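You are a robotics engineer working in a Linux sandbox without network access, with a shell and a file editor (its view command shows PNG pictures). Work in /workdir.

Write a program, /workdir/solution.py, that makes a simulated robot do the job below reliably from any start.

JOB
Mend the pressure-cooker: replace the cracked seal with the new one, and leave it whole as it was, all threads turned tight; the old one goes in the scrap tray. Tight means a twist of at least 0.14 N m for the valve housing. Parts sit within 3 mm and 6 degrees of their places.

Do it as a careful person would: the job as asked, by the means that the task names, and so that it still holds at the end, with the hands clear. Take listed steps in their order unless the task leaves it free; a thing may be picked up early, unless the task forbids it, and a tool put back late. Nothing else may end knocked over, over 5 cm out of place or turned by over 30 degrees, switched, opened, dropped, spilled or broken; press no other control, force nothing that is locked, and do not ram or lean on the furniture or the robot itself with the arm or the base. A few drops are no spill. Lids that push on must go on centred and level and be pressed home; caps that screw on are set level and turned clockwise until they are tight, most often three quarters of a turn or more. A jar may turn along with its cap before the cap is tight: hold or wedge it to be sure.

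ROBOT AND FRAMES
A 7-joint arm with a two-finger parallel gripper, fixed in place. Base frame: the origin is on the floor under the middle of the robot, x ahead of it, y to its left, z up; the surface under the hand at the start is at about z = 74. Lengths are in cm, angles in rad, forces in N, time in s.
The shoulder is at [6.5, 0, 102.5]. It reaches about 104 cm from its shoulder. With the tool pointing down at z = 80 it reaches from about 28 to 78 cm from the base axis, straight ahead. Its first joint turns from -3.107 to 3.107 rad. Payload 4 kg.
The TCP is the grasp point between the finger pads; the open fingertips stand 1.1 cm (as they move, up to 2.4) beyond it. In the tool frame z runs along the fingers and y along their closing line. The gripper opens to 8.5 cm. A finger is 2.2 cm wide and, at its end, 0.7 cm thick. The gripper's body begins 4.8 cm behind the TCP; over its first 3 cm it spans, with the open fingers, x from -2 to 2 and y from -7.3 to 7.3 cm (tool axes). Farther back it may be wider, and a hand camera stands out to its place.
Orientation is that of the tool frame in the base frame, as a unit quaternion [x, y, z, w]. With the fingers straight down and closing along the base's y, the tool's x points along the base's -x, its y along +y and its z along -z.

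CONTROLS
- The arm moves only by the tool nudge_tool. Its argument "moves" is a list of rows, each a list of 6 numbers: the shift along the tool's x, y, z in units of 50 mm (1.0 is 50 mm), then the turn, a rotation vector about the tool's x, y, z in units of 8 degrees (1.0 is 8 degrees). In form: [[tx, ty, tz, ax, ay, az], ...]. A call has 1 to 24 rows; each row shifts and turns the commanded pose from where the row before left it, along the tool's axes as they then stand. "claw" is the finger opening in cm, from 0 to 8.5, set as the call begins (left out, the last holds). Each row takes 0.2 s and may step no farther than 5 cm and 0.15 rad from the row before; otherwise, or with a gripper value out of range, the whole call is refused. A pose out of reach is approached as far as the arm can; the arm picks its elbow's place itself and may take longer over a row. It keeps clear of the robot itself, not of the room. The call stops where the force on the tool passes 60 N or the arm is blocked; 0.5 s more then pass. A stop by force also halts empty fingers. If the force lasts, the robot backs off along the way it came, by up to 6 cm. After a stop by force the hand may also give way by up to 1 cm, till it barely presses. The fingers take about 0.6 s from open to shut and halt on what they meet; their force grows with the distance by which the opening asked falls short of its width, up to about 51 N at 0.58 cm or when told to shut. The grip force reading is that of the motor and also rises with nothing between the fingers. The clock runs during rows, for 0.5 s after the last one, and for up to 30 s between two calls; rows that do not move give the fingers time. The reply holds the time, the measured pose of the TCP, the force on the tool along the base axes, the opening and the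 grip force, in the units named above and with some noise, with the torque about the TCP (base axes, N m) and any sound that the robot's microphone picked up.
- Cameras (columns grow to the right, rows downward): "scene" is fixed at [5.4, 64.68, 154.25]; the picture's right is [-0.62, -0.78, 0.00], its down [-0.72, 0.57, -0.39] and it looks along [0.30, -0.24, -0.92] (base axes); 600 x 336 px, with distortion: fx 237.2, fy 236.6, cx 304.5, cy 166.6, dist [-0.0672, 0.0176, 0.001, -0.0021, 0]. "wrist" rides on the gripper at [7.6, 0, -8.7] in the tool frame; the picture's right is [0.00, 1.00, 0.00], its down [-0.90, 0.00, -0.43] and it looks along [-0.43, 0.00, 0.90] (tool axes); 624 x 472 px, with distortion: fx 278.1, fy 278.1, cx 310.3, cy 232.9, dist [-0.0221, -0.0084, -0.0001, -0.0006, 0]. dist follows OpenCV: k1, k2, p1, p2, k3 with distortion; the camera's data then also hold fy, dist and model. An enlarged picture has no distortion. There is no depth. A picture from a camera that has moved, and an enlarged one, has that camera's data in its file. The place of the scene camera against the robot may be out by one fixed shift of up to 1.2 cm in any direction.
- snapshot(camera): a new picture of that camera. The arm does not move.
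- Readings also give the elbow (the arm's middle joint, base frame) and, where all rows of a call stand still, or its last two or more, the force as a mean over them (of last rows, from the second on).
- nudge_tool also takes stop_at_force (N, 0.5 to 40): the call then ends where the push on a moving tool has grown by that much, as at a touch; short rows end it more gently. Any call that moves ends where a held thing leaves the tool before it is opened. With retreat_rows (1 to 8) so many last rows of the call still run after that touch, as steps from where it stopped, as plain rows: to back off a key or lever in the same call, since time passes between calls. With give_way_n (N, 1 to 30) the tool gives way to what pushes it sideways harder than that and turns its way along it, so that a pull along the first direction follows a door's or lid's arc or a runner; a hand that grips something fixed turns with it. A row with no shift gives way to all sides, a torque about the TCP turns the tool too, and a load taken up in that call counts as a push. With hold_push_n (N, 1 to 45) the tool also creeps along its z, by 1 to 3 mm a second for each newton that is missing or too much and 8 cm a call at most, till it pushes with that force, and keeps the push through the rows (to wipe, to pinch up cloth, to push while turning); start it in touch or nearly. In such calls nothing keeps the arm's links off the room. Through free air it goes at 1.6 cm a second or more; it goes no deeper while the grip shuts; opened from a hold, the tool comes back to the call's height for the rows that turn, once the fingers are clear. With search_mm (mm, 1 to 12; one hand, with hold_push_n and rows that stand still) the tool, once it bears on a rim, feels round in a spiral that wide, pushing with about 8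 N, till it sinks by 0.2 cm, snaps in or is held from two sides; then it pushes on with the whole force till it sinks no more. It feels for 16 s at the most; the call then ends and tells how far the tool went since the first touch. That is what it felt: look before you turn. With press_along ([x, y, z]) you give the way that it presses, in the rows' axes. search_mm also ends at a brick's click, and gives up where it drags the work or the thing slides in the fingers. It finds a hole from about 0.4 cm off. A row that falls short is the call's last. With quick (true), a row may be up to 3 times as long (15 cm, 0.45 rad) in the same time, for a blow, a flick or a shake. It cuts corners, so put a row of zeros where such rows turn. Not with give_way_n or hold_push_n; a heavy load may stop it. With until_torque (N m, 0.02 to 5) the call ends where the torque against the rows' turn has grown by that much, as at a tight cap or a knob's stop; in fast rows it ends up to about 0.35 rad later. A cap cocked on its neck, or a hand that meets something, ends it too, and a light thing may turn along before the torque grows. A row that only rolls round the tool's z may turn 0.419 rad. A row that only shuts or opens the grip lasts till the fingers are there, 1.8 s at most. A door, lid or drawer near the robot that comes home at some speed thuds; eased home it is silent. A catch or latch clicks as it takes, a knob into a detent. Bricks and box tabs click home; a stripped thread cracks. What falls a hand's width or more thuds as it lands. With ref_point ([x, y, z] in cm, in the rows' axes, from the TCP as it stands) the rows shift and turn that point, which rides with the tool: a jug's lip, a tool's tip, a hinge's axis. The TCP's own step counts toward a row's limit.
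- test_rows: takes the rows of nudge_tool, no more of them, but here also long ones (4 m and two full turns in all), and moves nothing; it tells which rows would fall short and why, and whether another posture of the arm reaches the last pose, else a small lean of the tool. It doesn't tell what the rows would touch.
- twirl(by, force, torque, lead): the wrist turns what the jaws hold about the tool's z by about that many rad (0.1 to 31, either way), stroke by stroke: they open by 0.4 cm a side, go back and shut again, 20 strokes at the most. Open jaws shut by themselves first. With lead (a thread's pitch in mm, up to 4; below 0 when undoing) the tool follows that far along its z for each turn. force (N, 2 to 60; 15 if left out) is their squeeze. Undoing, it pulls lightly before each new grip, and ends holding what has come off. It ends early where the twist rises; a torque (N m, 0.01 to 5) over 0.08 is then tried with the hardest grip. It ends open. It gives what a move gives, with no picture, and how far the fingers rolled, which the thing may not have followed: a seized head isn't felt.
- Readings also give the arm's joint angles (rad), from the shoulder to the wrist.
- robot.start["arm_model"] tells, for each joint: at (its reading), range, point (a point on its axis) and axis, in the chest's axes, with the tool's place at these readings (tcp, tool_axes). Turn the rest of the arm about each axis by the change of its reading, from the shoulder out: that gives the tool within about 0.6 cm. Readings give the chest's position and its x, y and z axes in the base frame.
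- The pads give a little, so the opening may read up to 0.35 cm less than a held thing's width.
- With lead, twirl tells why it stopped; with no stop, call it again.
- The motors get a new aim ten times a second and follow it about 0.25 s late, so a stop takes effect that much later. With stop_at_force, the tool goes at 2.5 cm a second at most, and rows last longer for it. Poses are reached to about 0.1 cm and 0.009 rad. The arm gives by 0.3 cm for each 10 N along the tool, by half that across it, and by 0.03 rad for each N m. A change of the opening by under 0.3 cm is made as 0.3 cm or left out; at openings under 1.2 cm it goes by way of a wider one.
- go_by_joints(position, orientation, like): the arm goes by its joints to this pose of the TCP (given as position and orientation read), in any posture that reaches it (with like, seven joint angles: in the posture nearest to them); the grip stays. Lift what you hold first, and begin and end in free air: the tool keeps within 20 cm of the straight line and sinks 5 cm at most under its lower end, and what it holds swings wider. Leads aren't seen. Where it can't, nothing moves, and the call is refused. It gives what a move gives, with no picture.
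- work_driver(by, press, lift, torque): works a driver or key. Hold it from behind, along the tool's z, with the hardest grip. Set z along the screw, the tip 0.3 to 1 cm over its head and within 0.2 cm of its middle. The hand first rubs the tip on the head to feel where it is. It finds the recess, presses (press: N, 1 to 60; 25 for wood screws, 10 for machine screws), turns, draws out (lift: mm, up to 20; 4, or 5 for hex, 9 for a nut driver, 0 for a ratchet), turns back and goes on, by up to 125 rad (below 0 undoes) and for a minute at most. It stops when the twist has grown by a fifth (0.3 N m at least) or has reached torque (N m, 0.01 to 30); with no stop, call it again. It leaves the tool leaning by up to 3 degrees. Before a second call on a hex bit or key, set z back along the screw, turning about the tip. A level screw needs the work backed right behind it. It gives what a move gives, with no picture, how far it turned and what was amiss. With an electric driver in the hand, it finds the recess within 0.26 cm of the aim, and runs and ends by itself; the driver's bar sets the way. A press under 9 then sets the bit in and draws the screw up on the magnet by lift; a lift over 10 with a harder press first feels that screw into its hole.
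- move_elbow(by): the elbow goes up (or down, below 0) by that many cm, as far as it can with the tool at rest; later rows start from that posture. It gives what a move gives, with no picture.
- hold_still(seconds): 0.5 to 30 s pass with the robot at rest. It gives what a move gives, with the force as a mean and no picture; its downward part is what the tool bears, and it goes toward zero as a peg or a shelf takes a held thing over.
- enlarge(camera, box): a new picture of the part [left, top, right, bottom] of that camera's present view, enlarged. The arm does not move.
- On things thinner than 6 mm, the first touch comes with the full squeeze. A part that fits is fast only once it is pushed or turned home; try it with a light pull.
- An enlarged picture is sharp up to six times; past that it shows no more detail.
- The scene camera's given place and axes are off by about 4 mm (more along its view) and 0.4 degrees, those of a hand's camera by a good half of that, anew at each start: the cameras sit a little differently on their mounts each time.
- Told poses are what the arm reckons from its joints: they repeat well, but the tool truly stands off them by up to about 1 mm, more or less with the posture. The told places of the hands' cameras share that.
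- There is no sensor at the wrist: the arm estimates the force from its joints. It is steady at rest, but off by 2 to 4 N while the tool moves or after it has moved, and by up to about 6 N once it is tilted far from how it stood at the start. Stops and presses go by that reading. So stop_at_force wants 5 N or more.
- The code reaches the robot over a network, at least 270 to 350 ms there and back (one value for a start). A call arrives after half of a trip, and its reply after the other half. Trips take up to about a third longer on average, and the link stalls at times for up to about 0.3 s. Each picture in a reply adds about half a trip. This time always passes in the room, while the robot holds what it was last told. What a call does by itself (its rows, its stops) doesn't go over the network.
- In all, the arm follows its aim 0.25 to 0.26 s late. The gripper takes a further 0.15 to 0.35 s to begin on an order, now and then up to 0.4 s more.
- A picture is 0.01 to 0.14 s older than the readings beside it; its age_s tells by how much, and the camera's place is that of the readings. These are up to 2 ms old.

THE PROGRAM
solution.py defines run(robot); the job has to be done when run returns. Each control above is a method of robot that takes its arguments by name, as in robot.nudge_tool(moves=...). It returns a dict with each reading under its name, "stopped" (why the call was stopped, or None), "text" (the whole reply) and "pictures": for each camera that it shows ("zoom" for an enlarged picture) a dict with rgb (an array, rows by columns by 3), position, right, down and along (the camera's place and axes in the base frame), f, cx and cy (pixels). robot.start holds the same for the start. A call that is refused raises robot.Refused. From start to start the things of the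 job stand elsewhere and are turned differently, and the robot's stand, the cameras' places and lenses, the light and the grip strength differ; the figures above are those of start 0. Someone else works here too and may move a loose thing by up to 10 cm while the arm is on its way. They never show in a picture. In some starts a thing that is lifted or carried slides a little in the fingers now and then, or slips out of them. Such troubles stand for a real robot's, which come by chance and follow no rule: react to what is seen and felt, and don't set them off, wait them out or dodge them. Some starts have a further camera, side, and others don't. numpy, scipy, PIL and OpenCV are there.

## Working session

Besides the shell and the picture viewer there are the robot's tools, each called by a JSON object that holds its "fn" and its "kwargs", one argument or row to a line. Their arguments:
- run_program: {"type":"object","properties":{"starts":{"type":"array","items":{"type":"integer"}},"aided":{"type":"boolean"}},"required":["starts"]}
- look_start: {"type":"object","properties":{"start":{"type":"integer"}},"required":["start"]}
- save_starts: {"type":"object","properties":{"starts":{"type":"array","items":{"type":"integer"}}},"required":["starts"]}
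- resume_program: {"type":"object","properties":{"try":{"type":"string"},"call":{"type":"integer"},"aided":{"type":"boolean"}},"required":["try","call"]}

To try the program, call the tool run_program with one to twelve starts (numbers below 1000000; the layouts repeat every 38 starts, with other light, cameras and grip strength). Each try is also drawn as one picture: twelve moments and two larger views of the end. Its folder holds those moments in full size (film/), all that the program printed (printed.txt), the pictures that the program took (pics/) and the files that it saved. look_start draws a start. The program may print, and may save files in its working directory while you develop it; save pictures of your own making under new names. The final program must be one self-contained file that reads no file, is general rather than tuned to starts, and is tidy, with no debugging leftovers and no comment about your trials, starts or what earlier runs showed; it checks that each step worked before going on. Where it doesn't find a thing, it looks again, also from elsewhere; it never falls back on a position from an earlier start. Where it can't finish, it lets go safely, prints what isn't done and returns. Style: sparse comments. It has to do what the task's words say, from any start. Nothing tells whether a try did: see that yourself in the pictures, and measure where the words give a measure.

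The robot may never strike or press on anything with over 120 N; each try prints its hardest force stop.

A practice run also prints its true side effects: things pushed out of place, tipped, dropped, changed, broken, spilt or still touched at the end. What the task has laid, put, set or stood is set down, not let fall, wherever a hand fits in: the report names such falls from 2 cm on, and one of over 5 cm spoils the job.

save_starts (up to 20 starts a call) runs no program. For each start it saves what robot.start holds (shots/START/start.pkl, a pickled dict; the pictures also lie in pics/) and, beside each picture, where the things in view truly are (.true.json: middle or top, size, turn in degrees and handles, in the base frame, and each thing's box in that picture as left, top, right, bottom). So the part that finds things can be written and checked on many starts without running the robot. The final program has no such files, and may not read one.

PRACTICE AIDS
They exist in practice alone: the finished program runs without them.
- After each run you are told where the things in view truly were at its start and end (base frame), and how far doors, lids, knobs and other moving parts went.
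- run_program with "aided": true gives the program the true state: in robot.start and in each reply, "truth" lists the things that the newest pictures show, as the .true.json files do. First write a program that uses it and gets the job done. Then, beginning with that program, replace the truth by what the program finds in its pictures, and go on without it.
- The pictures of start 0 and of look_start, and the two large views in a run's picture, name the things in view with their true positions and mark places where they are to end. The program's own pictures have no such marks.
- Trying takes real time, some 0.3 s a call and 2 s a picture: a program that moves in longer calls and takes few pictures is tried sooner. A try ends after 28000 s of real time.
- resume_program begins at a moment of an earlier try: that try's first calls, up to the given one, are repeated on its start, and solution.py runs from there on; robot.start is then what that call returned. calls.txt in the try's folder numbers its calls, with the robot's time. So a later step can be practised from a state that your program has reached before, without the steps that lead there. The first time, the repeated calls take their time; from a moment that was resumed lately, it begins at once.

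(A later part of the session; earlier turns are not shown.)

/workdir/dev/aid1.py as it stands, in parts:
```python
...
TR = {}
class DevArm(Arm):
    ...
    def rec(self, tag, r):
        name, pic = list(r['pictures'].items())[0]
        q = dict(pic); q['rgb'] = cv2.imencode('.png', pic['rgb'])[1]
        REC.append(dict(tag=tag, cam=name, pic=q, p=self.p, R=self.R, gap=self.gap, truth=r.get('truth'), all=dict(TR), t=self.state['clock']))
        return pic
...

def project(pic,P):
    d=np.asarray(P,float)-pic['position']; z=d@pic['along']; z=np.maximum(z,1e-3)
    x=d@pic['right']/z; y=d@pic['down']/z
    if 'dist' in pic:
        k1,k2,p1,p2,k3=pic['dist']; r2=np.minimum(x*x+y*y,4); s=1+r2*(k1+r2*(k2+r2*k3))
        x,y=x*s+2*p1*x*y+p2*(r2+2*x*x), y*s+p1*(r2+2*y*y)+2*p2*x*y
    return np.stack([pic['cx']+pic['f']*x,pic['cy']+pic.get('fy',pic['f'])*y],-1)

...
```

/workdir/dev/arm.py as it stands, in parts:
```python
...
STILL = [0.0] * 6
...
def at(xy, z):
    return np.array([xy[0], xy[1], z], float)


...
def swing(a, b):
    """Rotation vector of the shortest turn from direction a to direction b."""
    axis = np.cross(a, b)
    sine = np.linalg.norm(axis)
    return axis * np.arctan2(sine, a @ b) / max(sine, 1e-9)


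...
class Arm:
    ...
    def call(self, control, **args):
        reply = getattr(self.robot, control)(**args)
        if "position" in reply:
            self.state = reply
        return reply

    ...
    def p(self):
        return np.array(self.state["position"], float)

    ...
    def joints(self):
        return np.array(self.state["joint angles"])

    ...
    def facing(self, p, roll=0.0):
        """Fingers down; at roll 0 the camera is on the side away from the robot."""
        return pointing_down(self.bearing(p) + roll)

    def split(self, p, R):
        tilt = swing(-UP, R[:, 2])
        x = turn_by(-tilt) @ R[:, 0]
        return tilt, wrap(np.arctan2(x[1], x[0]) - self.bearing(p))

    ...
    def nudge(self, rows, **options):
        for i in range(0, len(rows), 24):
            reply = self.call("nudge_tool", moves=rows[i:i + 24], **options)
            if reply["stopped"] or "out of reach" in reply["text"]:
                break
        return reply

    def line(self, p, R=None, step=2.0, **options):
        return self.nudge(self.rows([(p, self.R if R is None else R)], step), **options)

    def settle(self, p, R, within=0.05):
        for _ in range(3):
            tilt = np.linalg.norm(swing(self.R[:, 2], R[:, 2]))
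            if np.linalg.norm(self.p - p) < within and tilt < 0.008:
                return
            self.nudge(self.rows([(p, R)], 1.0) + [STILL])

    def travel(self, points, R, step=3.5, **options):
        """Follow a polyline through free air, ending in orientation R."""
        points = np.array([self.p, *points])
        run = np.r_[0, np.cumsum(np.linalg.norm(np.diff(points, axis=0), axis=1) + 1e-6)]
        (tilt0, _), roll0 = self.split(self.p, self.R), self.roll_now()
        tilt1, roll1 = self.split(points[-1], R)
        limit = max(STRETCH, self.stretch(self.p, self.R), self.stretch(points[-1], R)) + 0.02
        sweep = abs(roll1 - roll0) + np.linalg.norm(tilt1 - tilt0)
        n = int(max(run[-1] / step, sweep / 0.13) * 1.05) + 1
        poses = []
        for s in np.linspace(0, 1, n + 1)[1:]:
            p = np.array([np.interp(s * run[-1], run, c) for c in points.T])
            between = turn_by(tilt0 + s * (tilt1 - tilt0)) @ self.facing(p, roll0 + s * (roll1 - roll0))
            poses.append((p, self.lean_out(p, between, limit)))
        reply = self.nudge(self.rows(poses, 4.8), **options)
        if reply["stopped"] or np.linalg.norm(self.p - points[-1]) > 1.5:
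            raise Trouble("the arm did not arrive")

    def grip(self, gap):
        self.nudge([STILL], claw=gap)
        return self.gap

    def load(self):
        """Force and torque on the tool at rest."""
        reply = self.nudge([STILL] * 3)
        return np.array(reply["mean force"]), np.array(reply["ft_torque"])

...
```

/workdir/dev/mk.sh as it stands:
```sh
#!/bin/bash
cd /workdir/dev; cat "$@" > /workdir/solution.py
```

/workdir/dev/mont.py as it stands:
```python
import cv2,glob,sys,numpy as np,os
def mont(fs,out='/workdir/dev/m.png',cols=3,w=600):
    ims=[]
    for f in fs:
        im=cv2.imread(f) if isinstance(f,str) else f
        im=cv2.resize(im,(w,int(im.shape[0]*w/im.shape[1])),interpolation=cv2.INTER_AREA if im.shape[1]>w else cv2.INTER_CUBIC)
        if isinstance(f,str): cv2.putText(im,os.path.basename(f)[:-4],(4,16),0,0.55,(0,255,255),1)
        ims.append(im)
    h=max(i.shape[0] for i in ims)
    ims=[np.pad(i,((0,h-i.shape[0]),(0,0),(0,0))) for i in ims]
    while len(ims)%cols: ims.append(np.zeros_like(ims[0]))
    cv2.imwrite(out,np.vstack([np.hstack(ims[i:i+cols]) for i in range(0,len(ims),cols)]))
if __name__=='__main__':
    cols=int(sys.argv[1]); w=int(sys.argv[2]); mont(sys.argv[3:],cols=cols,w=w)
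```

```bash
cd /workdir; ls runs runs/014*; grep "^##" runs/014*/printed.txt | cut -c1-220
```

```text
runs:
003_start34
004_start0
005_start0
006_start0
007_start0
008_start0
009_start0
010_start0
011_start0
012_start0
013_start0
014_start1
014_start2

runs/014_start1:
calls.txt
film
film.png
pics
printed.txt
rec.pkl
solution.py

runs/014_start2:
calls.txt
film
film.png
pics
printed.txt
rec.pkl
solution.py
runs/014_start1/printed.txt:## survey 6.5 [('pressure cooker', [43.0, 59.3, 81.7], 0, 131.0, 6.5), ('new seal', [41.0, 37.0, 74.4], 0, -92.0, 6.5), ('valve plunger', [46.3, 55.5, 91.1], 0, 131.0, 6.5), ('steam hood', [46
runs/014_start1/printed.txt:## calib 32.6 [('steam hood', [46.3, 55.5, 89.2], 0, 131.0, 32.6), ('pressure cooker', [43.0, 59.3, 81.7], 0, 131.0, 32.6)]
runs/014_start1/printed.txt:## valve 34.9 [('steam hood', [46.3, 55.5, 89.2], 0, 131.0, 34.9), ('pressure cooker', [43.0, 59.3, 81.7], 0, 131.0, 34.9)]
runs/014_start1/printed.txt:## hood pull 8
runs/014_start1/printed.txt:## INHAND lifted steam hood 55.8 [-0.09 -0.07  0.91] 0 gap 5.25 seen 55.8
runs/014_start1/printed.txt:## INHAND carried steam hood 59.9 [-0.18 -0.06  0.98] 0 gap 5.25 seen 59.9
runs/014_start1/printed.txt:## parked 65.8 [('steam hood', [31.0, 40.9, 76.6], 0, 136.0, 65.8)]
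runs/014_start1/printed.txt:## valve 69.6 [('valve housing', [46.3, 55.5, 89.1], 0, 131.0, 69.6), ('pressure cooker', [43.0, 59.2, 81.7], 0, 131.0, 69.6)]
runs/014_start1/printed.txt:## strokes 5
runs/014_start1/printed.txt:## INHAND lifted valve housing 154.1 [ 0.07 -0.01  0.94] 1 gap 4.0 seen 154.1
runs/014_start1/printed.txt:## INHAND carried valve housing 157.9 [-0.13 -0.02  1.05] 2 gap 4.0 seen 157.9
runs/014_start1/printed.txt:## parked 163.8 [('valve housing', [26.0, 61.0, 76.0], 0, -105.0, 163.8)]
runs/014_start1/printed.txt:## valve 167.7 [('valve plunger', [46.3, 55.5, 91.1], 0, 131.0, 167.7), ('pressure cooker', [43.0, 59.2, 81.7], 0, 131.0, 167.7)]
runs/014_start1/printed.txt:## INHAND lifted valve plunger 173.8 [-0.05 -0.05  1.83] 0 gap 0.67 seen 173.8
runs/014_start1/printed.txt:## INHAND carried valve plunger 177.7 [-0.1   0.01  3.19] 1 gap 0.67 seen 177.7
runs/014_start1/printed.txt:## parked 182.4 [('valve plunger', [25.9, 49.9, 76.0], 0, 147.0, 182.4)]
runs/014_start1/printed.txt:## valve 186.3 [('cracked seal', [46.3, 55.5, 88.6], 0, 131.0, 186.3), ('pressure cooker', [43.0, 59.2, 81.7], 0, 131.0, 186.3)]
runs/014_start1/printed.txt:## INHAND lifted cracked seal 199.1 [-0.   -0.07  2.05] 0 gap 2.52 seen 199.1
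runs/014_start1/printed.txt:## tray 204.4 [('cooker scrap', [62.4, 32.3, 74.4], None, -61.0, 204.4)]
runs/014_start1/printed.txt:## INHAND carried cracked seal 204.4 [-0.02 -0.02  2.12] 0 gap 2.49 seen 204.4
runs/014_start1/printed.txt:## INHAND carried cracked seal 206.9 [-0.1  -0.02  2.08] 0 gap 2.49 seen 206.9
runs/014_start1/printed.txt:## parked 212.3 [('cracked seal', [62.3, 32.4, 74.8], 0, 104.0, 212.3)]
runs/014_start1/printed.txt:## pick 217.0 [('new seal', [41.0, 37.0, 74.4], 0, -92.0, 217.0)]
runs/014_start1/printed.txt:## INHAND lifted new seal 221.9 [ 0.09 -0.03  2.15] 0 gap 2.32 seen 221.9
runs/014_start1/printed.txt:## INHAND offer new seal 229.3 [ 0.1  -0.01  2.03] 1 gap 2.32 seen 229.3
runs/014_start1/printed.txt:## offer 229.3 [('pressure cooker', [43.0, 59.2, 81.8], 0, 131.0, 229.3), ('valve plunger', [25.9, 49.9, 76.0], 0, 147.0, 229.3)]
runs/014_start1/printed.txt:## perched 237.7 [('new seal', [46.3, 55.6, 89.5], 24, -88.0, 237.7)]
runs/014_start1/printed.txt:## fitted 247.7 [('new seal', [46.4, 55.6, 89.4], 29, -86.0, 247.7), ('pressure cooker', [43.0, 59.2, 81.7], 0, 131.0, 247.7)]
runs/014_start1/printed.txt:## pick 251.9 [('valve plunger', [25.9, 49.9, 76.0], 0, 147.0, 251.9)]
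runs/014_start1/printed.txt:## INHAND lifted valve plunger 259.8 [ 0.02 -0.01  1.82] 0 gap 0.67 seen 259.8
runs/014_start1/printed.txt:## INHAND offer valve plunger 266.9 [0.1  0.   1.84] 1 gap 0.67 seen 266.9
runs/014_start1/printed.txt:## offer 266.9 [('pressure cooker', [43.0, 59.2, 81.7], 0, 131.0, 266.9), ('valve plunger', [46.3, 55.5, 93.7], 1, 132.0, 266.9)]
runs/014_start1/printed.txt:## fitted 272.5 [('valve plunger', [51.2, 69.6, 74.9], 106, -86.0, 272.5), ('pressure cooker', [43.0, 59.2, 81.7], 0, 131.0, 272.5)]
runs/014_start1/printed.txt:## pick 276.6 [('valve housing', [26.0, 61.0, 76.0], 0, -105.0, 276.6)]
runs/014_start1/printed.txt:## INHAND lifted valve housing 282.3 [0.01 0.   1.12] 0 gap 4.0 seen 282.3
runs/014_start1/printed.txt:## INHAND offer valve housing 287.2 [-0.06 -0.08  1.13] 1 gap 4.0 seen 287.2
runs/014_start1/printed.txt:## offer 287.2 [('pressure cooker', [43.0, 59.2, 81.7], 0, 131.0, 287.2), ('valve plunger', [51.2, 69.6, 74.9], 106, -86.0, 287.2)]
runs/014_start1/printed.txt:## on 292.4 [('valve housing', [46.3, 55.5, 89.7], 0, -122.0, 292.4)]
runs/014_start1/printed.txt:## screw 312.6 [('valve housing', [46.3, 55.5, 89.6], 0, -26.0, 312.6), ('pressure cooker', [43.0, 59.2, 81.7], 0, 131.0, 312.6)]
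runs/014_start1/printed.txt:## screw 335.4 [('valve housing', [46.3, 55.5, 89.4], 0, 71.0, 335.4), ('pressure cooker', [43.0, 59.2, 81.7], 0, 131.0, 335.4)]
runs/014_start1/printed.txt:## screw 353.8 [('valve housing', [46.3, 55.5, 89.4], 0, -19.0, 353.8), ('pressure cooker', [43.0, 59.2, 81.7], 0, 131.0, 353.8)]
runs/014_start1/printed.txt:## screw 373.7 [('valve housing', [46.3, 55.5, 89.2], 0, 77.0, 373.7), ('pressure cooker', [43.0, 59.2, 81.7], 0, 131.0, 373.7)]
runs/014_start1/printed.txt:## screw 397.7 [('valve housing', [46.2, 55.5, 89.1], 0, -121.0, 397.7), ('pressure cooker', [43.0, 59.4, 81.7], 0, 130.0, 397.7)]
runs/014_start1/printed.txt:## fitted 404.1 [('valve housing', [46.2, 55.5, 89.1], 0, -121.0, 404.1), ('pressure cooker', [43.0, 59.4, 81.7], 0, 130.0, 404.1)]
runs/014_start1/printed.txt:## pick 408.2 [('steam hood', [31.0, 40.9, 76.6], 0, 136.0, 408.2)]
runs/014_start1/printed.txt:## INHAND lifted steam hood 415.2 [ 0.05 -0.02  0.93] 0 gap 5.25 seen 415.2
runs/014_start1/printed.txt:## INHAND offer steam hood 422.9 [0.06 0.04 0.95] 0 gap 5.25 seen 422.9
runs/014_start1/printed.txt:## offer 422.9 [('pressure cooker', [43.0, 59.4, 81.7], 0, 130.0, 422.9), ('valve plunger', [51.2, 69.6, 74.9], 106, -86.0, 422.9)]
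runs/014_start1/printed.txt:## on 428.7 []
runs/014_start1/printed.txt:## fitted 443.2 [('steam hood', [46.2, 55.6, 89.3], 0, 131.0, 443.2), ('pressure cooker', [43.0, 59.4, 81.7], 0, 130.0, 443.2)]
runs/014_start2/printed.txt:## survey 5.3 [('pressure cooker', [31.7, -64.6, 81.7], 0, -30.0, 5.3), ('new seal', [4.5, -57.8, 74.4], 0, 94.0, 5.3), ('steam hood', [27.4, -62.1, 89.2], 0, -30.0, 5.3), ('cooker scrap', [-1
runs/014_start2/printed.txt:## calib 31.0 [('steam hood', [27.4, -62.1, 89.2], 0, -30.0, 31.0), ('pressure cooker', [31.7, -64.6, 81.7], 0, -30.0, 31.0)]
runs/014_start2/printed.txt:## valve 33.5 [('steam hood', [27.4, -62.1, 89.2], 0, -30.0, 33.5), ('pressure cooker', [31.7, -64.6, 81.7], 0, -30.0, 33.5)]
runs/014_start2/printed.txt:## hood pull 3
runs/014_start2/printed.txt:## INHAND lifted steam hood 50.1 [ 0.02 -0.05  0.93] 0 gap 5.37 seen 50.1
runs/014_start2/printed.txt:## INHAND carried steam hood 54.0 [0.05 0.01 0.93] 0 gap 5.37 seen 54.0
runs/014_start2/printed.txt:## parked 59.7 [('steam hood', [31.0, -41.0, 76.6], 0, -18.0, 59.7)]
runs/014_start2/printed.txt:## valve 63.3 [('valve housing', [27.4, -62.1, 89.1], 0, -30.0, 63.3), ('pressure cooker', [31.7, -64.6, 81.7], 0, -30.0, 63.3)]
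runs/014_start2/printed.txt:## strokes 5
runs/014_start2/printed.txt:## INHAND lifted valve housing 146.1 [-0.05  0.1   1.03] 0 gap 4.0 seen 146.1
runs/014_start2/printed.txt:## INHAND carried valve housing 150.0 [-0.14  0.06  0.97] 0 gap 4.0 seen 150.0
runs/014_start2/printed.txt:## parked 155.9 [('valve housing', [21.0, -41.9, 76.0], 0, 77.0, 155.9)]
runs/014_start2/printed.txt:## valve 159.7 [('valve plunger', [27.4, -62.1, 91.1], 0, -30.0, 159.7), ('pressure cooker', [31.7, -64.6, 81.7], 0, -30.0, 159.7)]
runs/014_start2/printed.txt:## INHAND lifted valve plunger 168.4 [-0.04  0.03  1.95] 0 gap 0.68 seen 168.4
runs/014_start2/printed.txt:## INHAND carried valve plunger 172.2 [-0.06  0.07  1.93] 0 gap 0.68 seen 172.2
runs/014_start2/printed.txt:## parked 177.8 [('valve plunger', [42.0, -46.9, 76.0], 0, -12.0, 177.8)]
runs/014_start2/printed.txt:## valve 181.6 [('cracked seal', [27.4, -62.1, 88.6], 0, -30.0, 181.6), ('pressure cooker', [31.7, -64.6, 81.7], 0, -30.0, 181.6)]
runs/014_start2/printed.txt:## INHAND lifted cracked seal 196.0 [0.02 0.06 2.03] 0 gap 2.53 seen 196.0
runs/014_start2/printed.txt:## tray 201.6 [('cooker scrap', [-1.4, -80.8, 74.4], None, -152.0, 201.6)]
runs/014_start2/printed.txt:## INHAND carried cracked seal 201.6 [-0.04  0.    2.09] 21 gap 2.53 seen 201.6
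runs/014_start2/printed.txt:## INHAND carried cracked seal 204.4 [0.05 0.13 2.12] 17 gap 2.53 seen 204.4
runs/014_start2/printed.txt:## parked 209.6 [('cracked seal', [-1.4, -81.5, 74.8], 0, -56.0, 209.6)]
runs/014_start2/printed.txt:## pick 214.7 [('new seal', [4.5, -57.8, 74.4], 0, 94.0, 214.7)]
runs/014_start2/printed.txt:## INHAND lifted new seal 223.4 [0.03 0.   2.1 ] 0 gap 2.31 seen 223.4
runs/014_start2/printed.txt:## INHAND offer new seal 230.8 [0.   0.07 2.06] 0 gap 2.31 seen 230.8
runs/014_start2/printed.txt:## offer 230.8 [('pressure cooker', [31.7, -64.6, 81.8], 0, -30.0, 230.8), ('valve plunger', [42.0, -46.9, 76.0], 0, -12.0, 230.8)]
runs/014_start2/printed.txt:## perched 239.5 [('new seal', [27.4, -62.2, 89.3], 1, 109.0, 239.5)]
runs/014_start2/printed.txt:## fitted 251.8 [('new seal', [27.4, -62.2, 88.6], 0, 110.0, 251.8), ('pressure cooker', [31.7, -64.6, 81.7], 0, -30.0, 251.8)]
runs/014_start2/printed.txt:## pick 256.0 [('valve plunger', [42.0, -46.9, 76.0], 0, -12.0, 256.0)]
runs/014_start2/printed.txt:## INHAND lifted valve plunger 262.7 [0.05 0.01 2.02] 0 gap 0.68 seen 262.7
runs/014_start2/printed.txt:## INHAND offer valve plunger 269.9 [0.08 0.04 2.01] 0 gap 0.68 seen 269.9
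runs/014_start2/printed.txt:## offer 269.9 [('pressure cooker', [31.7, -64.6, 81.7], 0, -30.0, 269.9), ('valve plunger', [27.3, -62.2, 93.5], 0, -31.0, 269.9)]
runs/014_start2/printed.txt:## fitted 276.5 [('valve plunger', [27.4, -62.1, 91.0], 0, -31.0, 276.5), ('pressure cooker', [31.7, -64.6, 81.7], 0, -30.0, 276.5)]
runs/014_start2/printed.txt:## pick 280.7 [('valve housing', [21.0, -41.9, 76.0], 0, 77.0, 280.7)]
runs/014_start2/printed.txt:## INHAND lifted valve housing 290.1 [ 0.03 -0.03  1.13] 0 gap 4.0 seen 290.1
runs/014_start2/printed.txt:## INHAND offer valve housing 295.2 [-0.03  0.06  1.11] 0 gap 4.0 seen 295.2
runs/014_start2/printed.txt:## offer 295.2 [('pressure cooker', [31.7, -64.6, 81.7], 0, -30.0, 295.2), ('valve plunger', [27.4, -62.1, 91.0], 0, -31.0, 295.2)]
runs/014_start2/printed.txt:## on 300.5 [('valve housing', [27.4, -62.1, 89.7], 0, 77.0, 300.5)]
runs/014_start2/printed.txt:## screw 317.7 [('valve housing', [27.4, -62.1, 89.6], 0, 173.0, 317.7), ('pressure cooker', [31.7, -64.6, 81.7], 0, -30.0, 317.7)]
runs/014_start2/printed.txt:## screw 336.3 [('valve housing', [27.4, -62.1, 89.4], 0, -91.0, 336.3), ('pressure cooker', [31.7, -64.6, 81.7], 0, -30.0, 336.3)]
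runs/014_start2/printed.txt:## screw 355.6 [('valve housing', [27.4, -62.1, 89.3], 0, 6.0, 355.6), ('pressure cooker', [31.7, -64.6, 81.8], 0, -30.0, 355.6)]
runs/014_start2/printed.txt:## screw 380.6 [('valve housing', [27.4, -62.1, 89.1], 0, 102.0, 380.6), ('pressure cooker', [31.7, -64.6, 81.7], 0, -30.0, 380.6)]
runs/014_start2/printed.txt:## screw 395.5 [('valve housing', [27.5, -62.0, 89.1], 0, 75.0, 395.5), ('pressure cooker', [31.6, -64.8, 81.7], 0, -34.0, 395.5)]
runs/014_start2/printed.txt:## fitted 402.3 [('valve housing', [27.5, -62.0, 89.1], 0, 75.0, 402.3), ('pressure cooker', [31.6, -64.8, 81.7], 0, -34.0, 402.3)]
runs/014_start2/printed.txt:## pick 406.3 [('steam hood', [31.0, -41.0, 76.6], 0, -18.0, 406.3)]
runs/014_start2/printed.txt:## INHAND lifted steam hood 416.0 [0.11 0.02 1.1 ] 0 gap 5.37 seen 416.0
runs/014_start2/printed.txt:## INHAND offer steam hood 423.3 [0.12 0.03 1.04] 0 gap 5.37 seen 423.3
runs/014_start2/printed.txt:## offer 423.3 [('pressure cooker', [31.6, -64.8, 81.7], 0, -34.0, 423.3), ('valve plunger', [27.5, -62.0, 91.1], 0, -35.0, 423.3)]
runs/014_start2/printed.txt:## on 432.6 []
runs/014_start2/printed.txt:## fitted 446.6 [('steam hood', [27.5, -62.0, 89.2], 0, -30.0, 446.6), ('pressure cooker', [31.6, -64.8, 81.7], 0, -34.0, 446.6)]
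```

```bash
cd /workdir; cat > dev/lg.sh <<'E'
#!/bin/bash
# lg.sh run t0 t1
awk -v a=$2 -v b=$3 '/^  t=/{split($1,x,"="); t=x[2]} t>=a && t<=b && NF' /workdir/runs/$1/printed.txt | sed 's/ j=\[[^]]*\]//; s/stop_at_force/saf/; s/the force on the tool changed.*/F/; s/, /,/g' | cut -c1-${4:-170}
E
chmod +x dev/lg.sh; dev/lg.sh 014_start1 229 248; dev/lg.sh 014_start2 230 252; dev/lg.sh 014_start1 36 56 | cut -c1-110; cat > dev/rec.py <<'E'
import pickle, cv2, numpy as np, sys
from mont import mont
def recs(run):
    R=pickle.load(open(f'/workdir/runs/{run}/rec.pkl','rb'))
    for r in R: r['pic']['rgb']=cv2.imdecode(r['pic']['rgb'],1)
    return R
if __name__=='__main__':
    ims=[]
    for run in sys.argv[3].split(','):
        for r in recs(run):
            if any(r['tag'].startswith(t.split(':')[0]) and r['cam']==(t.split(':')+['zoom'])[1] for t in sys.argv[4:]):
                im=r['pic']['rgb'][:,:,::-1].copy(); cv2.putText(im,f"{run[9:]} {r['tag']} {r['t']}",(4,24),0,0.8,(0,255,255),2); ims.append(im)
    mont(ims,cols=int(sys.argv[1]),w=int(sys.argv[2]))
E
cd dev; python3 rec.py 4 400 014_start1,014_start2 "offer new" "on new" "perched" "fitted new"
```

```text
  t=229.3 nudge2 {} p=[46.35,55.52,95.03] F=[-0.4,-1.0,0.3] Tz=0.0 gap=2.32 g=3.9  
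## INHAND offer new seal 229.3 [ 0.1  -0.01  2.03] 1 gap 2.32 seen 229.3
## offer 229.3 [('pressure cooker',[43.0,59.2,81.8],0,131.0,229.3),('valve plunger',[25.9,49.9,76.0],0,147.0,229.3)]
  t=231.9 nudge2 {} p=[46.25,55.5,92.77] F=[-0.8,-1.0,-0.1] Tz=-0.11 gap=2.32 g=4.1  
  t=234.6 nudge10 {'saf': 8} p=[46.34,55.53,91.14] F=[-0.5,0.4,-6.4] Tz=-0.16 gap=2.49 g=10.7 stopped in row 9: F
  t=236.5 nudge1 {'claw': 4} p=[46.26,55.5,91.51] F=[-0.5,-1.4,-1.4] Tz=-0.18 gap=4.0 g=0.1  
  t=237.7 nudge1 {} p=[46.3,55.52,93.47] F=[0.6,-0.9,0.3] Tz=-0.14 gap=4.0 g=0.0  
## perched 237.7 [('new seal',[46.3,55.6,89.5],24,-88.0,237.7)]
  t=239.4 nudge2 {} p=[46.31,55.51,93.22] F=[0.1,-0.6,0.4] Tz=-0.18 gap=4.0 g=0.1  
  t=240.8 nudge1 {'claw': 1.5} p=[46.31,55.51,93.23] F=[0.0,-0.5,0.4] Tz=-0.19 gap=1.51 g=0.0  
  t=245.1 nudge15 {'saf': 25} p=[46.3,55.51,92.5] F=[-0.4,-1.7,3.0] Tz=-0.29 gap=1.51 g=0.7 stopped in row 15: F
  t=246.4 nudge3 {} p=[46.3,55.52,92.49] F=[0.6,-0.3,2.3] Tz=-0.28 gap=1.51 g=1.0  
  t=247.7 nudge2 {} p=[46.35,55.43,95.89] F=[-0.5,-0.3,-0.7] Tz=0.03 gap=1.51 g=0.1  
## fitted 247.7 [('new seal',[46.4,55.6,89.4],29,-86.0,247.7),('pressure cooker',[43.0,59.2,81.7],0,131.0,247.7)]
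  t=230.8 nudge2 {} p=[27.36,-62.18,95.06] F=[1.0,0.2,0.0] Tz=-0.08 gap=2.31 g=3.4  
## INHAND offer new seal 230.8 [0.   0.07 2.06] 0 gap 2.31 seen 230.8
## offer 230.8 [('pressure cooker',[31.7,-64.6,81.8],0,-30.0,230.8),('valve plunger',[42.0,-46.9,76.0],0,-12.0,230.8)]
  t=233.4 nudge2 {} p=[27.44,-62.07,92.68] F=[0.6,-1.0,0.1] Tz=0.05 gap=2.31 g=4.0  
  t=236.2 nudge10 {'saf': 8} p=[27.42,-62.21,91.25] F=[2.1,-2.8,-1.3] Tz=0.07 gap=2.49 g=8.9 stopped in row 10: F
  t=238.3 nudge1 {'claw': 4} p=[27.39,-62.06,91.35] F=[1.2,-1.6,-0.5] Tz=0.07 gap=4.05 g=0.1  
  t=239.5 nudge2 {} p=[27.41,-62.15,93.57] F=[1.2,-0.8,-1.6] Tz=-0.02 gap=4.05 g=0.0  
## perched 239.5 [('new seal',[27.4,-62.2,89.3],1,109.0,239.5)]
  t=241.2 nudge2 {} p=[27.4,-62.05,93.11] F=[0.4,-1.6,-0.6] Tz=-0.04 gap=4.05 g=0.0  
  t=242.4 nudge2 {} p=[27.4,-62.17,93.2] F=[0.2,-0.9,-1.2] Tz=-0.02 gap=4.05 g=0.0  
  t=243.6 nudge2 {} p=[27.37,-62.01,93.2] F=[0.6,-2.5,-0.6] Tz=-0.04 gap=4.05 g=0.1  
  t=245.2 nudge1 {'claw': 1.5} p=[27.36,-62.01,93.2] F=[0.4,-1.4,-0.3] Tz=-0.04 gap=1.52 g=0.0  
  t=249.0 nudge15 {'saf': 25} p=[27.39,-62.21,91.46] F=[-1.8,3.2,14.5] Tz=0.15 gap=1.56 g=0.4  
  t=250.4 nudge3 {} p=[27.39,-62.21,91.46] F=[-1.8,3.3,14.6] Tz=0.15 gap=1.56 g=0.2  
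  t=251.8 nudge3 {} p=[27.44,-62.18,94.89] F=[0.8,-0.4,0.6] Tz=0.02 gap=1.52 g=0.0  
## fitted 251.8 [('new seal',[27.4,-62.2,88.6],0,110.0,251.8),('pressure cooker',[31.7,-64.6,81.7],0,-30.0,251.8)]
  t=37.2 nudge3 {} p=[46.33,55.42,90.1] F=[-1.2,0.1,-0.6] Tz=-0.03 gap=8.03 g=0.0  
  t=38.4 nudge2 {} p=[46.26,55.51,90.17] F=[-0.7,-0.6,-1.0] Tz=0.03 gap=8.03 g=0.1  
  t=39.6 nudge2 {} p=[46.27,55.5,90.03] F=[-0.4,-0.5,-0.8] Tz=0.03 gap=8.03 g=0.0  
  t=40.8 nudge2 {} p=[46.39,55.53,90.11] F=[-0.7,-0.5,-1.4] Tz=-0.07 gap=8.03 g=0.0  
  t=42.9 nudge1 {'claw': 0} p=[46.37,55.55,90.14] F=[-0.7,-0.4,-1.5] Tz=-0.1 gap=5.25 g=37.6  
  t=44.6 nudge2 {} p=[46.37,55.55,90.14] F=[-0.7,-0.3,-5.4] Tz=-0.09 gap=5.25 g=37.6  
  t=45.8 nudge2 {} p=[46.37,55.55,90.14] F=[-1.2,-0.8,-11.0] Tz=-0.1 gap=5.19 g=37.3  
  t=47.0 nudge2 {} p=[46.37,55.56,90.14] F=[-1.5,-1.1,-13.4] Tz=-0.12 gap=5.25 g=37.4  
  t=48.2 nudge2 {} p=[46.37,55.56,90.14] F=[-1.1,-0.4,-13.6] Tz=-0.12 gap=5.25 g=37.7  
  t=49.4 nudge2 {} p=[46.37,55.56,90.14] F=[-0.9,0.2,-13.4] Tz=-0.12 gap=5.25 g=38.0  
  t=50.6 nudge2 {} p=[46.38,55.56,90.14] F=[-0.9,0.7,-12.6] Tz=-0.12 gap=5.25 g=37.9  
  t=51.8 nudge2 {} p=[46.37,55.56,90.14] F=[0.4,2.2,-14.9] Tz=-0.12 gap=5.25 g=37.7  
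  t=53.0 nudge2 {} p=[46.37,55.54,90.13] F=[-0.1,1.9,-14.0] Tz=-0.12 gap=5.25 g=37.1  
  t=54.2 nudge2 {} p=[46.42,55.56,92.33] F=[-0.6,-1.0,0.1] Tz=-0.05 gap=5.25 g=37.9  ['heard: pop']
## hood pull 8
  t=55.8 nudge4 {} p=[46.31,55.43,96.81] F=[-0.6,-0.2,-2.1] Tz=-0.16 gap=5.25 g=37.6  
## INHAND lifted steam hood 55.8 [-0.09 -0.07  0.91] 0 gap 5.25 seen 55.8
```

View /workdir/dev/m.png

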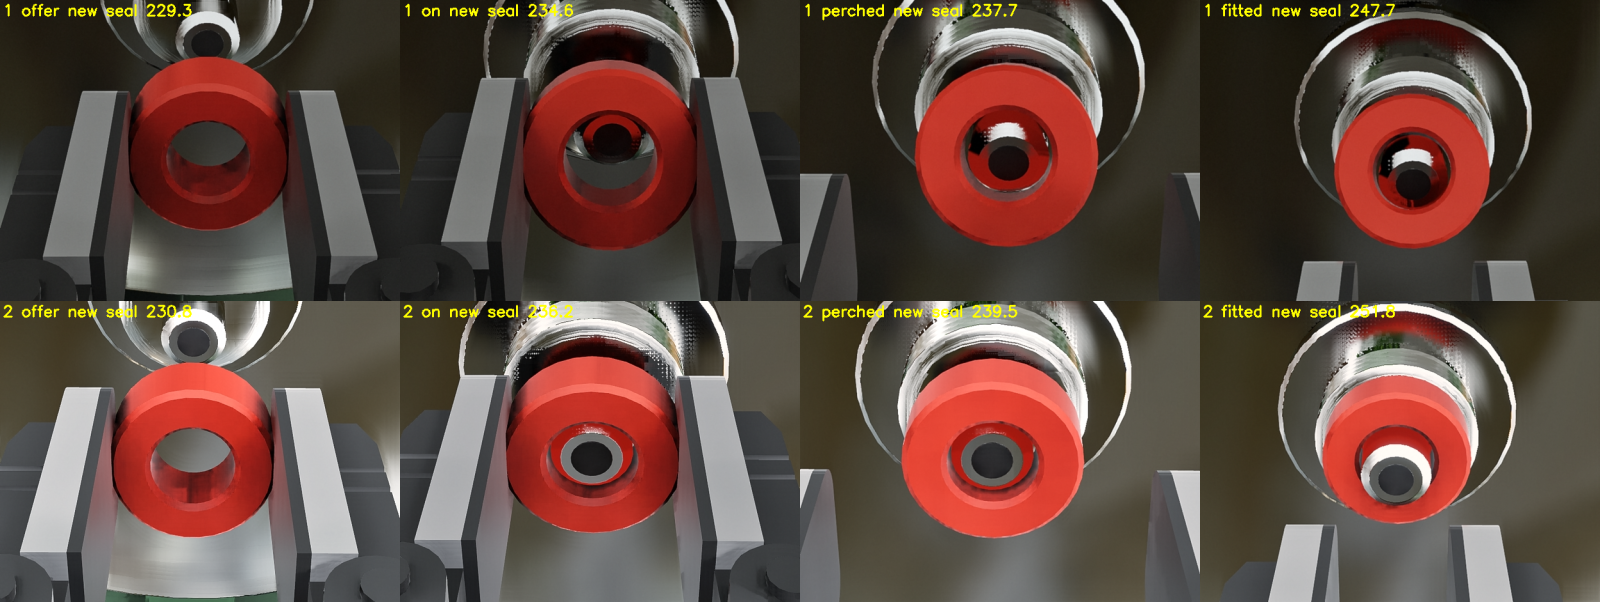

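```bash
cd /workdir
grep -n "nudge" runs/014_start1/calls.txt | awk '$2>227 && $2<233'; grep -E "t=(44.6|47.0|50.6|53.0|54.2) " runs/014_start1/printed.txt | sed 's/.*j=//'; cat > dev/e9.py <<'E'
def run(robot):
    a = Arm(robot); np.set_printoptions(precision=2, suppress=True)
    p0 = a.p; R0 = a.R; cmd = np.zeros(3)
    def step(d, n=1, still=0):
        nonlocal cmd
        a.nudge([[d[0]/5/n, d[1]/5/n, d[2]/5/n, 0,0,0]]*n + [STILL]*still); cmd = cmd + d
        e = R0.T @ (a.p - p0) - cmd
        print(np.array(d), 'err', e, 'tilt', (R0.T@a.R[:,2])[:2]*10, a.joints[[0,1,3,5]])
    for i in range(3): step([0,0,0], still=2)
    for i in range(8): step([0,0,0.2])
    for i in range(6): step([0.03,0,0])
    for i in range(8): step([-0.03,0,0])
    for i in range(6): step([0,0.03,0])
    for i in range(8): step([0,-0.03,0])
    step([0,0,-1.5],3); step([0,0,0],1,4); step([0,0,1.0],4); step([0,0,0],1,4);  step([0,0,0],1,20)
E
dev/mk.sh arm.py e9.py
```

```text
133:133 228.1 s nudge_tool
134:134 229.3 s nudge_tool
138:138 231.9 s nudge_tool
[1.04, 1.09, 0.44, 0.53, -0.39, 1.57, 0.12]  
[1.04, 1.09, 0.44, 0.52, -0.39, 1.57, 0.12]  
[1.04, 1.1, 0.44, 0.52, -0.39, 1.57, 0.12]  
[1.04, 1.1, 0.44, 0.51, -0.39, 1.58, 0.11]  
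[1.03, 1.09, 0.44, 0.47, -0.39, 1.62, 0.11]  ['heard: pop']
```

{"fn": "resume_program", "kwargs": {
  "try": "014_start1",
  "call": 134,
  "aided": true
}}

```text
start 1: the program ran to its end; ended at 281 s after 44 calls; force stops 0; side effects: cooker seal is still touched; picture: runs/015_start1/film.png
truly, at the start (base frame, cm): pressure cooker middle [43.0, 59.3, 81.7], turned 131.0 degrees; new seal middle [41.0, 37.0, 74.4], turned -92.0 degrees; valve plunger middle [46.3, 55.5, 91.1], turned 131.0 degrees; steam hood middle [46.3, 55.5, 89.2], turned 131.0 degrees; cooker scrap top [62.4, 32.3, 74.4], turned -61.0 degrees
truly, at the end (base frame, cm): pressure cooker middle [43.0, 59.2, 81.8], turned 131.0 degrees; new seal middle [46.3, 55.6, 91.9], turned -87.0 degrees; valve plunger middle [25.9, 49.9, 76.0], turned 147.0 degrees; valve housing middle [26.0, 61.0, 76.0], turned -105.0 degrees; steam hood middle [31.0, 40.9, 76.6], turned 136.0 degrees; cracked seal middle [62.3, 32.4, 74.8], turned 104.0 degrees; cooker scrap top [62.5, 32.4, 74.4], turned -61.0 degrees; leaflet middle [64.4, 71.4, 87.3], turned -43.0 degrees; scrap tray middle [62.5, 32.4, 75.3], turned -61.0 degrees
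 0.   0.  ] err [ 0.01  0.02 -0.03] tilt [0. 0.] [0.99 1.09 0.39 1.67]
[0.03 0.   0.  ] err [-0.02  0.02 -0.03] tilt [0. 0.] [0.99 1.09 0.39 1.67]
[0.03 0.   0.  ] err [0.03 0.02 0.09] tilt [-0.02 -0.01] [0.99 1.1  0.38 1.68]
[0.03 0.   0.  ] err [ 0.01 -0.02  0.03] tilt [0. 0.] [0.99 1.1  0.38 1.68]
[0.03 0.   0.  ] err [-0.02 -0.02  0.03] tilt [0. 0.] [0.99 1.1  0.38 1.68]
[0.03 0.   0.  ] err [0.02 0.06 0.03] tilt [0. 0.] [0.99 1.11 0.37 1.68]
[-0.03  0.    0.  ] err [0.06 0.05 0.03] tilt [0. 0.] [0.99 1.11 0.37 1.68]
[-0.03  0.    0.  ] err [ 0.01 -0.04  0.03] tilt [0. 0.] [0.99 1.1  0.38 1.68]
[-0.03  0.    0.  ] err [ 0.04 -0.02  0.03] tilt [0. 0.] [0.99 1.1  0.38 1.68]
[-0.03  0.    0.  ] err [ 0.07 -0.02  0.03] tilt [0. 0.] [0.99 1.1  0.38 1.68]
[-0.03  0.    0.  ] err [0.04 0.06 0.03] tilt [0. 0.] [0.99 1.1  0.39 1.67]
[-0.03  0.    0.  ] err [0.08 0.06 0.02] tilt [0. 0.] [0.99 1.1  0.39 1.67]
[-0.03  0.    0.  ] err [ 0.04 -0.    0.02] tilt [0. 0.] [0.99 1.09 0.4  1.67]
[-0.03  0.    0.  ] err [0.05 0.01 0.04] tilt [0. 0.] [0.99 1.09 0.4  1.67]
[0.   0.03 0.  ] err [ 0.05 -0.02  0.03] tilt [0. 0.] [0.99 1.09 0.4  1.67]
[0.   0.03 0.  ] err [-0.01  0.04  0.02] tilt [0. 0.] [0.99 1.09 0.41 1.66]
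[0.   0.03 0.  ] err [-0.02 -0.01  0.02] tilt [0. 0.] [0.99 1.09 0.41 1.66]
[0.   0.03 0.  ] err [0.06 0.02 0.06] tilt [-0.02 -0.01] [0.99 1.09 0.4  1.67]
[0.   0.03 0.  ] err [ 0.07 -0.02  0.02] tilt [0. 0.] [0.99 1.09 0.4  1.67]
[0.   0.03 0.  ] err [ 0.07 -0.05  0.03] tilt [0. 0.] [0.99 1.09 0.4  1.67]
[ 0.   -0.03  0.  ] err [ 0.07 -0.02  0.03] tilt [0. 0.] [0.99 1.09 0.4  1.67]
[ 0.   -0.03  0.  ] err [0.07 0.01 0.03] tilt [0. 0.] [0.99 1.09 0.4  1.67]
[ 0.   -0.03  0.  ] err [0.07 0.04 0.03] tilt [0. 0.] [0.99 1.09 0.4  1.67]
[ 0.   -0.03  0.  ] err [0.01 0.03 0.  ] tilt [0. 0.] [0.99 1.09 0.41 1.66]
[ 0.   -0.03  0.  ] err [0.02 0.02 0.07] tilt [-0.02 -0.01] [0.99 1.09 0.4  1.66]
[ 0.   -0.03  0.  ] err [ 0.04  0.05 -0.03] tilt [0. 0.] [0.99 1.09 0.41 1.66]
[ 0.   -0.03  0.  ] err [ 0.04  0.08 -0.02] tilt [0. 0.] [0.99 1.09 0.41 1.66]
[ 0.   -0.03  0.  ] err [0.1  0.04 0.03] tilt [0. 0.] [0.99 1.09 0.4  1.67]
[ 0.   0.  -1.5] err [-0.01  0.06  0.08] tilt [0. 0.] [0.98 1.1  0.34 1.72]
[0 0 0] err [-0.01  0.05  0.03] tilt [0. 0.] [0.98 1.1  0.34 1.72]
[0. 0. 1.] err [ 0.04  0.01 -0.03] tilt [0. 0.] [0.99 1.09 0.38 1.68]
[0 0 0] err [ 0.04  0.01 -0.02] tilt [0. 0.] [0.99 1.09 0.38 1.68]
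[0 0 0] err [ 0.04  0.01 -0.02] tilt [0. 0.] [0.99 1.09 0.38 1.68]
```

```bash
cd /workdir; head -22 runs/015_start1/printed.txt
```

```text
[0 0 0] err [ 0.01 -0.01 -0.01] tilt [0. 0.] [0.98 1.11 0.32 1.74]
[0 0 0] err [ 0.01 -0.01 -0.01] tilt [0. 0.] [0.98 1.11 0.32 1.74]
[0 0 0] err [ 0.01 -0.01 -0.01] tilt [0. 0.] [0.98 1.11 0.32 1.74]
[0.  0.  0.2] err [ 0.03  0.   -0.02] tilt [0. 0.] [0.98 1.1  0.33 1.73]
[0.  0.  0.2] err [ 0.02 -0.01 -0.01] tilt [0. 0.] [0.98 1.1  0.34 1.72]
[0.  0.  0.2] err [ 0.01 -0.02 -0.04] tilt [0. 0.] [0.98 1.1  0.35 1.71]
[0.  0.  0.2] err [ 0.03 -0.01 -0.03] tilt [0. 0.] [0.99 1.1  0.36 1.7 ]
[0.  0.  0.2] err [0.05 0.03 0.04] tilt [0. 0.] [0.99 1.1  0.37 1.69]
[0.  0.  0.2] err [0.02 0.01 0.03] tilt [0. 0.] [0.99 1.1  0.38 1.68]
[0.  0.  0.2] err [0.   0.02 0.04] tilt [-0.02 -0.01] [0.99 1.1  0.39 1.68]
[0.  0.  0.2] err [ 0.03  0.01 -0.03] tilt [0. 0.] [0.99 1.09 0.39 1.67]
[0.03 0.   0.  ] err [ 0.01  0.02 -0.03] tilt [0. 0.] [0.99 1.09 0.39 1.67]
[0.03 0.   0.  ] err [-0.02  0.02 -0.03] tilt [0. 0.] [0.99 1.09 0.39 1.67]
[0.03 0.   0.  ] err [0.03 0.02 0.09] tilt [-0.02 -0.01] [0.99 1.1  0.38 1.68]
[0.03 0.   0.  ] err [ 0.01 -0.02  0.03] tilt [0. 0.] [0.99 1.1  0.38 1.68]
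[0.03 0.   0.  ] err [-0.02 -0.02  0.03] tilt [0. 0.] [0.99 1.1  0.38 1.68]
[0.03 0.   0.  ] err [0.02 0.06 0.03] tilt [0. 0.] [0.99 1.11 0.37 1.68]
[-0.03  0.    0.  ] err [0.06 0.05 0.03] tilt [0. 0.] [0.99 1.11 0.37 1.68]
[-0.03  0.    0.  ] err [ 0.01 -0.04  0.03] tilt [0. 0.] [0.99 1.1  0.38 1.68]
[-0.03  0.    0.  ] err [ 0.04 -0.02  0.03] tilt [0. 0.] [0.99 1.1  0.38 1.68]
[-0.03  0.    0.  ] err [ 0.07 -0.02  0.03] tilt [0. 0.] [0.99 1.1  0.38 1.68]
[-0.03  0.    0.  ] err [0.04 0.06 0.03] tilt [0. 0.] [0.99 1.1  0.39 1.67]
```

```bash
cd /workdir; python3 - <<'E'
s=open('dev/aid1.py').read()
open('dev/devarm.py','w').write(s[:s.index('def project')])
s=open('dev/arm.py').read()
old=s[s.index("    def settle("):s.index("    def travel(")]
new='''    def settle(self, p, R, within=0.06, tries=4):
        """The joints move in small steps, so the last fraction of a millimetre takes a few goes."""
        for _ in range(tries):
            miss = p - self.p
            tilt = np.linalg.norm(swing(self.R[:, 2], R[:, 2]))
            if np.hypot(*miss[:2]) < within and abs(miss[2]) < 2 * within and tilt < 0.008:
                return
            gain = 1.0 if np.linalg.norm(miss) > 0.2 else 0.6
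            self.line(self.p + gain * miss, R if tilt > 0.004 else self.R, step=1.0)

'''
open('dev/arm.py','w').write(s.replace(old,new))
E
cat > dev/e10.py <<'E'
def run(robot):
    a = DevArm(robot); np.set_printoptions(precision=2, suppress=True)
    H = np.array([46.32, 55.57, 0]); R = a.facing(H)
    def st():
        a.call('snapshot', camera='wrist'); t = TR['new seal']; return t['centre'][2], t['tilt']
    def insert(xy):
        a.settle(at(xy, 92.3), R, 0.04, 6); e = R.T @ (a.p - at(H, 92.3))
        r = a.line(at(xy, 89.9), step=0.2, stop_at_force=22)
        z, g, f = a.p[2], a.gap, a.state['grasp_force']; s1 = st(); a.grip(4); a.line(at(H, 93.3)); s = st()
        print('## ins e', e[:2], 'z', z, 'gap', g, f, 'stopped', bool(r['stopped']), 'held', s1, 'free', s)
        if s[0] > 88.65:
            a.grip(1.5); a.line(at(H, 90.3), step=0.2, stop_at_force=22); z = a.p[2]; a.line(at(H, 93.3), claw=1.5); s = st(); print('##   press', z, s)
        for roll in (1.57, 0):
            if s[0] > 88.65:
                a.grip(4.5); a.travel([at(H, 93.3)], a.facing(H, roll)); a.settle(at(H, s[0] + 1.9), a.facing(H, roll)); a.grip(2.0); s1 = st()
                a.line(at(H, 89.9), step=0.2, stop_at_force=22); a.grip(4); a.line(at(H, 93.3)); s = st(); print('##   regrip', roll, s1, s)
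        a.travel([at(H, 93.3)], R, claw=4)
        return s[0] < 88.65 and s[0] > 88
    insert(H - R[:, 0] * 0.08)
    for c in (2.1, 1.95):
        for d in [(0, 0), (0.08, 0), (-0.08, 0), (0, 0.1), (0.16, 0), (-0.16, 0.1)]:
            a.settle(at(H, 90.6), R, 0.04, 6); xy = a.p; a.grip(c); a.line(at(xy, 94), step=0.5)
            print('## claw', c, d, 'gap', a.gap, a.state['grasp_force'], 'grip at', (R.T @ (xy - H))[:2], st())
            if not insert(xy + R[:, 0] * d[0] + R[:, 1] * d[1]): print('\n'*1500); return
    print('\n'*1500)
E
dev/mk.sh arm.py devarm.py e10.py
```

```text
(no output)
```

{"fn": "resume_program", "kwargs": {
  "try": "014_start1",
  "call": 134,
  "aided": true
}}

```text
start 1: the program ran to its end; ended at 330 s after 69 calls; force stops 0; side effects: none; picture: runs/016_start1/film.png
truly, at the start (base frame, cm): pressure cooker middle [43.0, 59.3, 81.7], turned 131.0 degrees; new seal middle [41.0, 37.0, 74.4], turned -92.0 degrees; valve plunger middle [46.3, 55.5, 91.1], turned 131.0 degrees; steam hood middle [46.3, 55.5, 89.2], turned 131.0 degrees; cooker scrap top [62.4, 32.3, 74.4], turned -61.0 degrees
truly, at the end (base frame, cm): pressure cooker middle [42.9, 59.2, 81.8], turned 131.0 degrees; new seal middle [46.5, 55.9, 89.4], turned -77.0 degrees; valve plunger middle [25.9, 49.9, 76.0], turned 147.0 degrees; valve housing middle [26.0, 61.0, 76.0], turned -105.0 degrees; steam hood middle [31.0, 40.9, 76.6], turned 136.0 degrees; cracked seal middle [62.3, 32.4, 74.8], turned 104.0 degrees; cooker scrap top [62.5, 32.4, 74.4], turned -61.0 degrees; leaflet middle [64.4, 71.4, 87.3], turned -43.0 degrees; scrap tray middle [62.5, 32.4, 75.3], turned -61.0 degrees
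 91.33] F=[-0.5, -0.3, -0.5] Tz=-0.1 gap=4.52 g=0.0 j=[0.98, 1.08, 0.16, 0.49, -0.15, 1.58, 0.05]  
  t=320.7 nudge1 {} p=[46.3, 55.61, 91.29] F=[-0.8, -0.7, -1.0] Tz=-0.1 gap=4.52 g=0.2 j=[0.98, 1.08, 0.16, 0.48, -0.15, 1.58, 0.05]  
  t=322.6 nudge1 {'claw': 2.0} p=[46.4, 55.65, 91.31] F=[1.6, 0.4, -0.7] Tz=-0.18 gap=2.49 g=22.3 j=[0.98, 1.08, 0.16, 0.48, -0.15, 1.58, 0.05]  
  t=325.4 nudge8 {'stop_at_force': 22} p=[46.38, 55.63, 91.29] F=[-1.7, -3.2, 16.1] Tz=-0.18 gap=2.49 g=21.9 j=[0.98, 1.07, 0.16, 0.52, -0.14, 1.54, 0.05]  
  t=327.4 nudge1 {'claw': 4} p=[46.37, 55.62, 91.28] F=[-0.6, -0.9, -0.7] Tz=-0.18 gap=4.0 g=0.2 j=[0.98, 1.06, 0.16, 0.53, -0.14, 1.54, 0.05]  
  t=328.6 nudge2 {} p=[46.28, 55.48, 91.86] F=[-0.3, -1.0, -0.4] Tz=-0.18 gap=4.0 g=0.0 j=[0.98, 1.07, 0.16, 0.49, -0.14, 1.58, 0.05]  
##   regrip 0 (89.4, 53) (89.4, 52)
  t=330.1 nudge1 {'claw': 4} p=[46.37, 55.55, 93.28] F=[-1.6, -0.1, -0.4] Tz=-0.07 gap=4.0 g=0.2 j=[0.97, 1.09, 0.16, 0.4, -0.15, 1.66, 0.04]
```

```bash
cd /workdir; grep "^##" runs/016_start1/printed.txt
```

```text
## ins e [-0.07  0.02] z 90.88 gap 2.44 12.4 stopped False held (89.5, 30) free (89.5, 30)
##   press 92.67 (89.4, 35)
##   regrip 1.57 (89.4, 50) (89.3, 51)
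##   regrip 0 (89.4, 51) (89.3, 51)
## claw 2.1 (0, 0) gap 2.44 17.9 grip at [-0.02 -0.01] (92.7, 51)
## ins e [0.01 0.  ] z 90.58 gap 2.44 18.0 stopped False held (89.3, 51) free (89.3, 51)
##   press 92.66 (89.3, 51)
##   regrip 1.57 (89.4, 52) (89.4, 53)
##   regrip 0 (89.4, 53) (89.4, 52)
```

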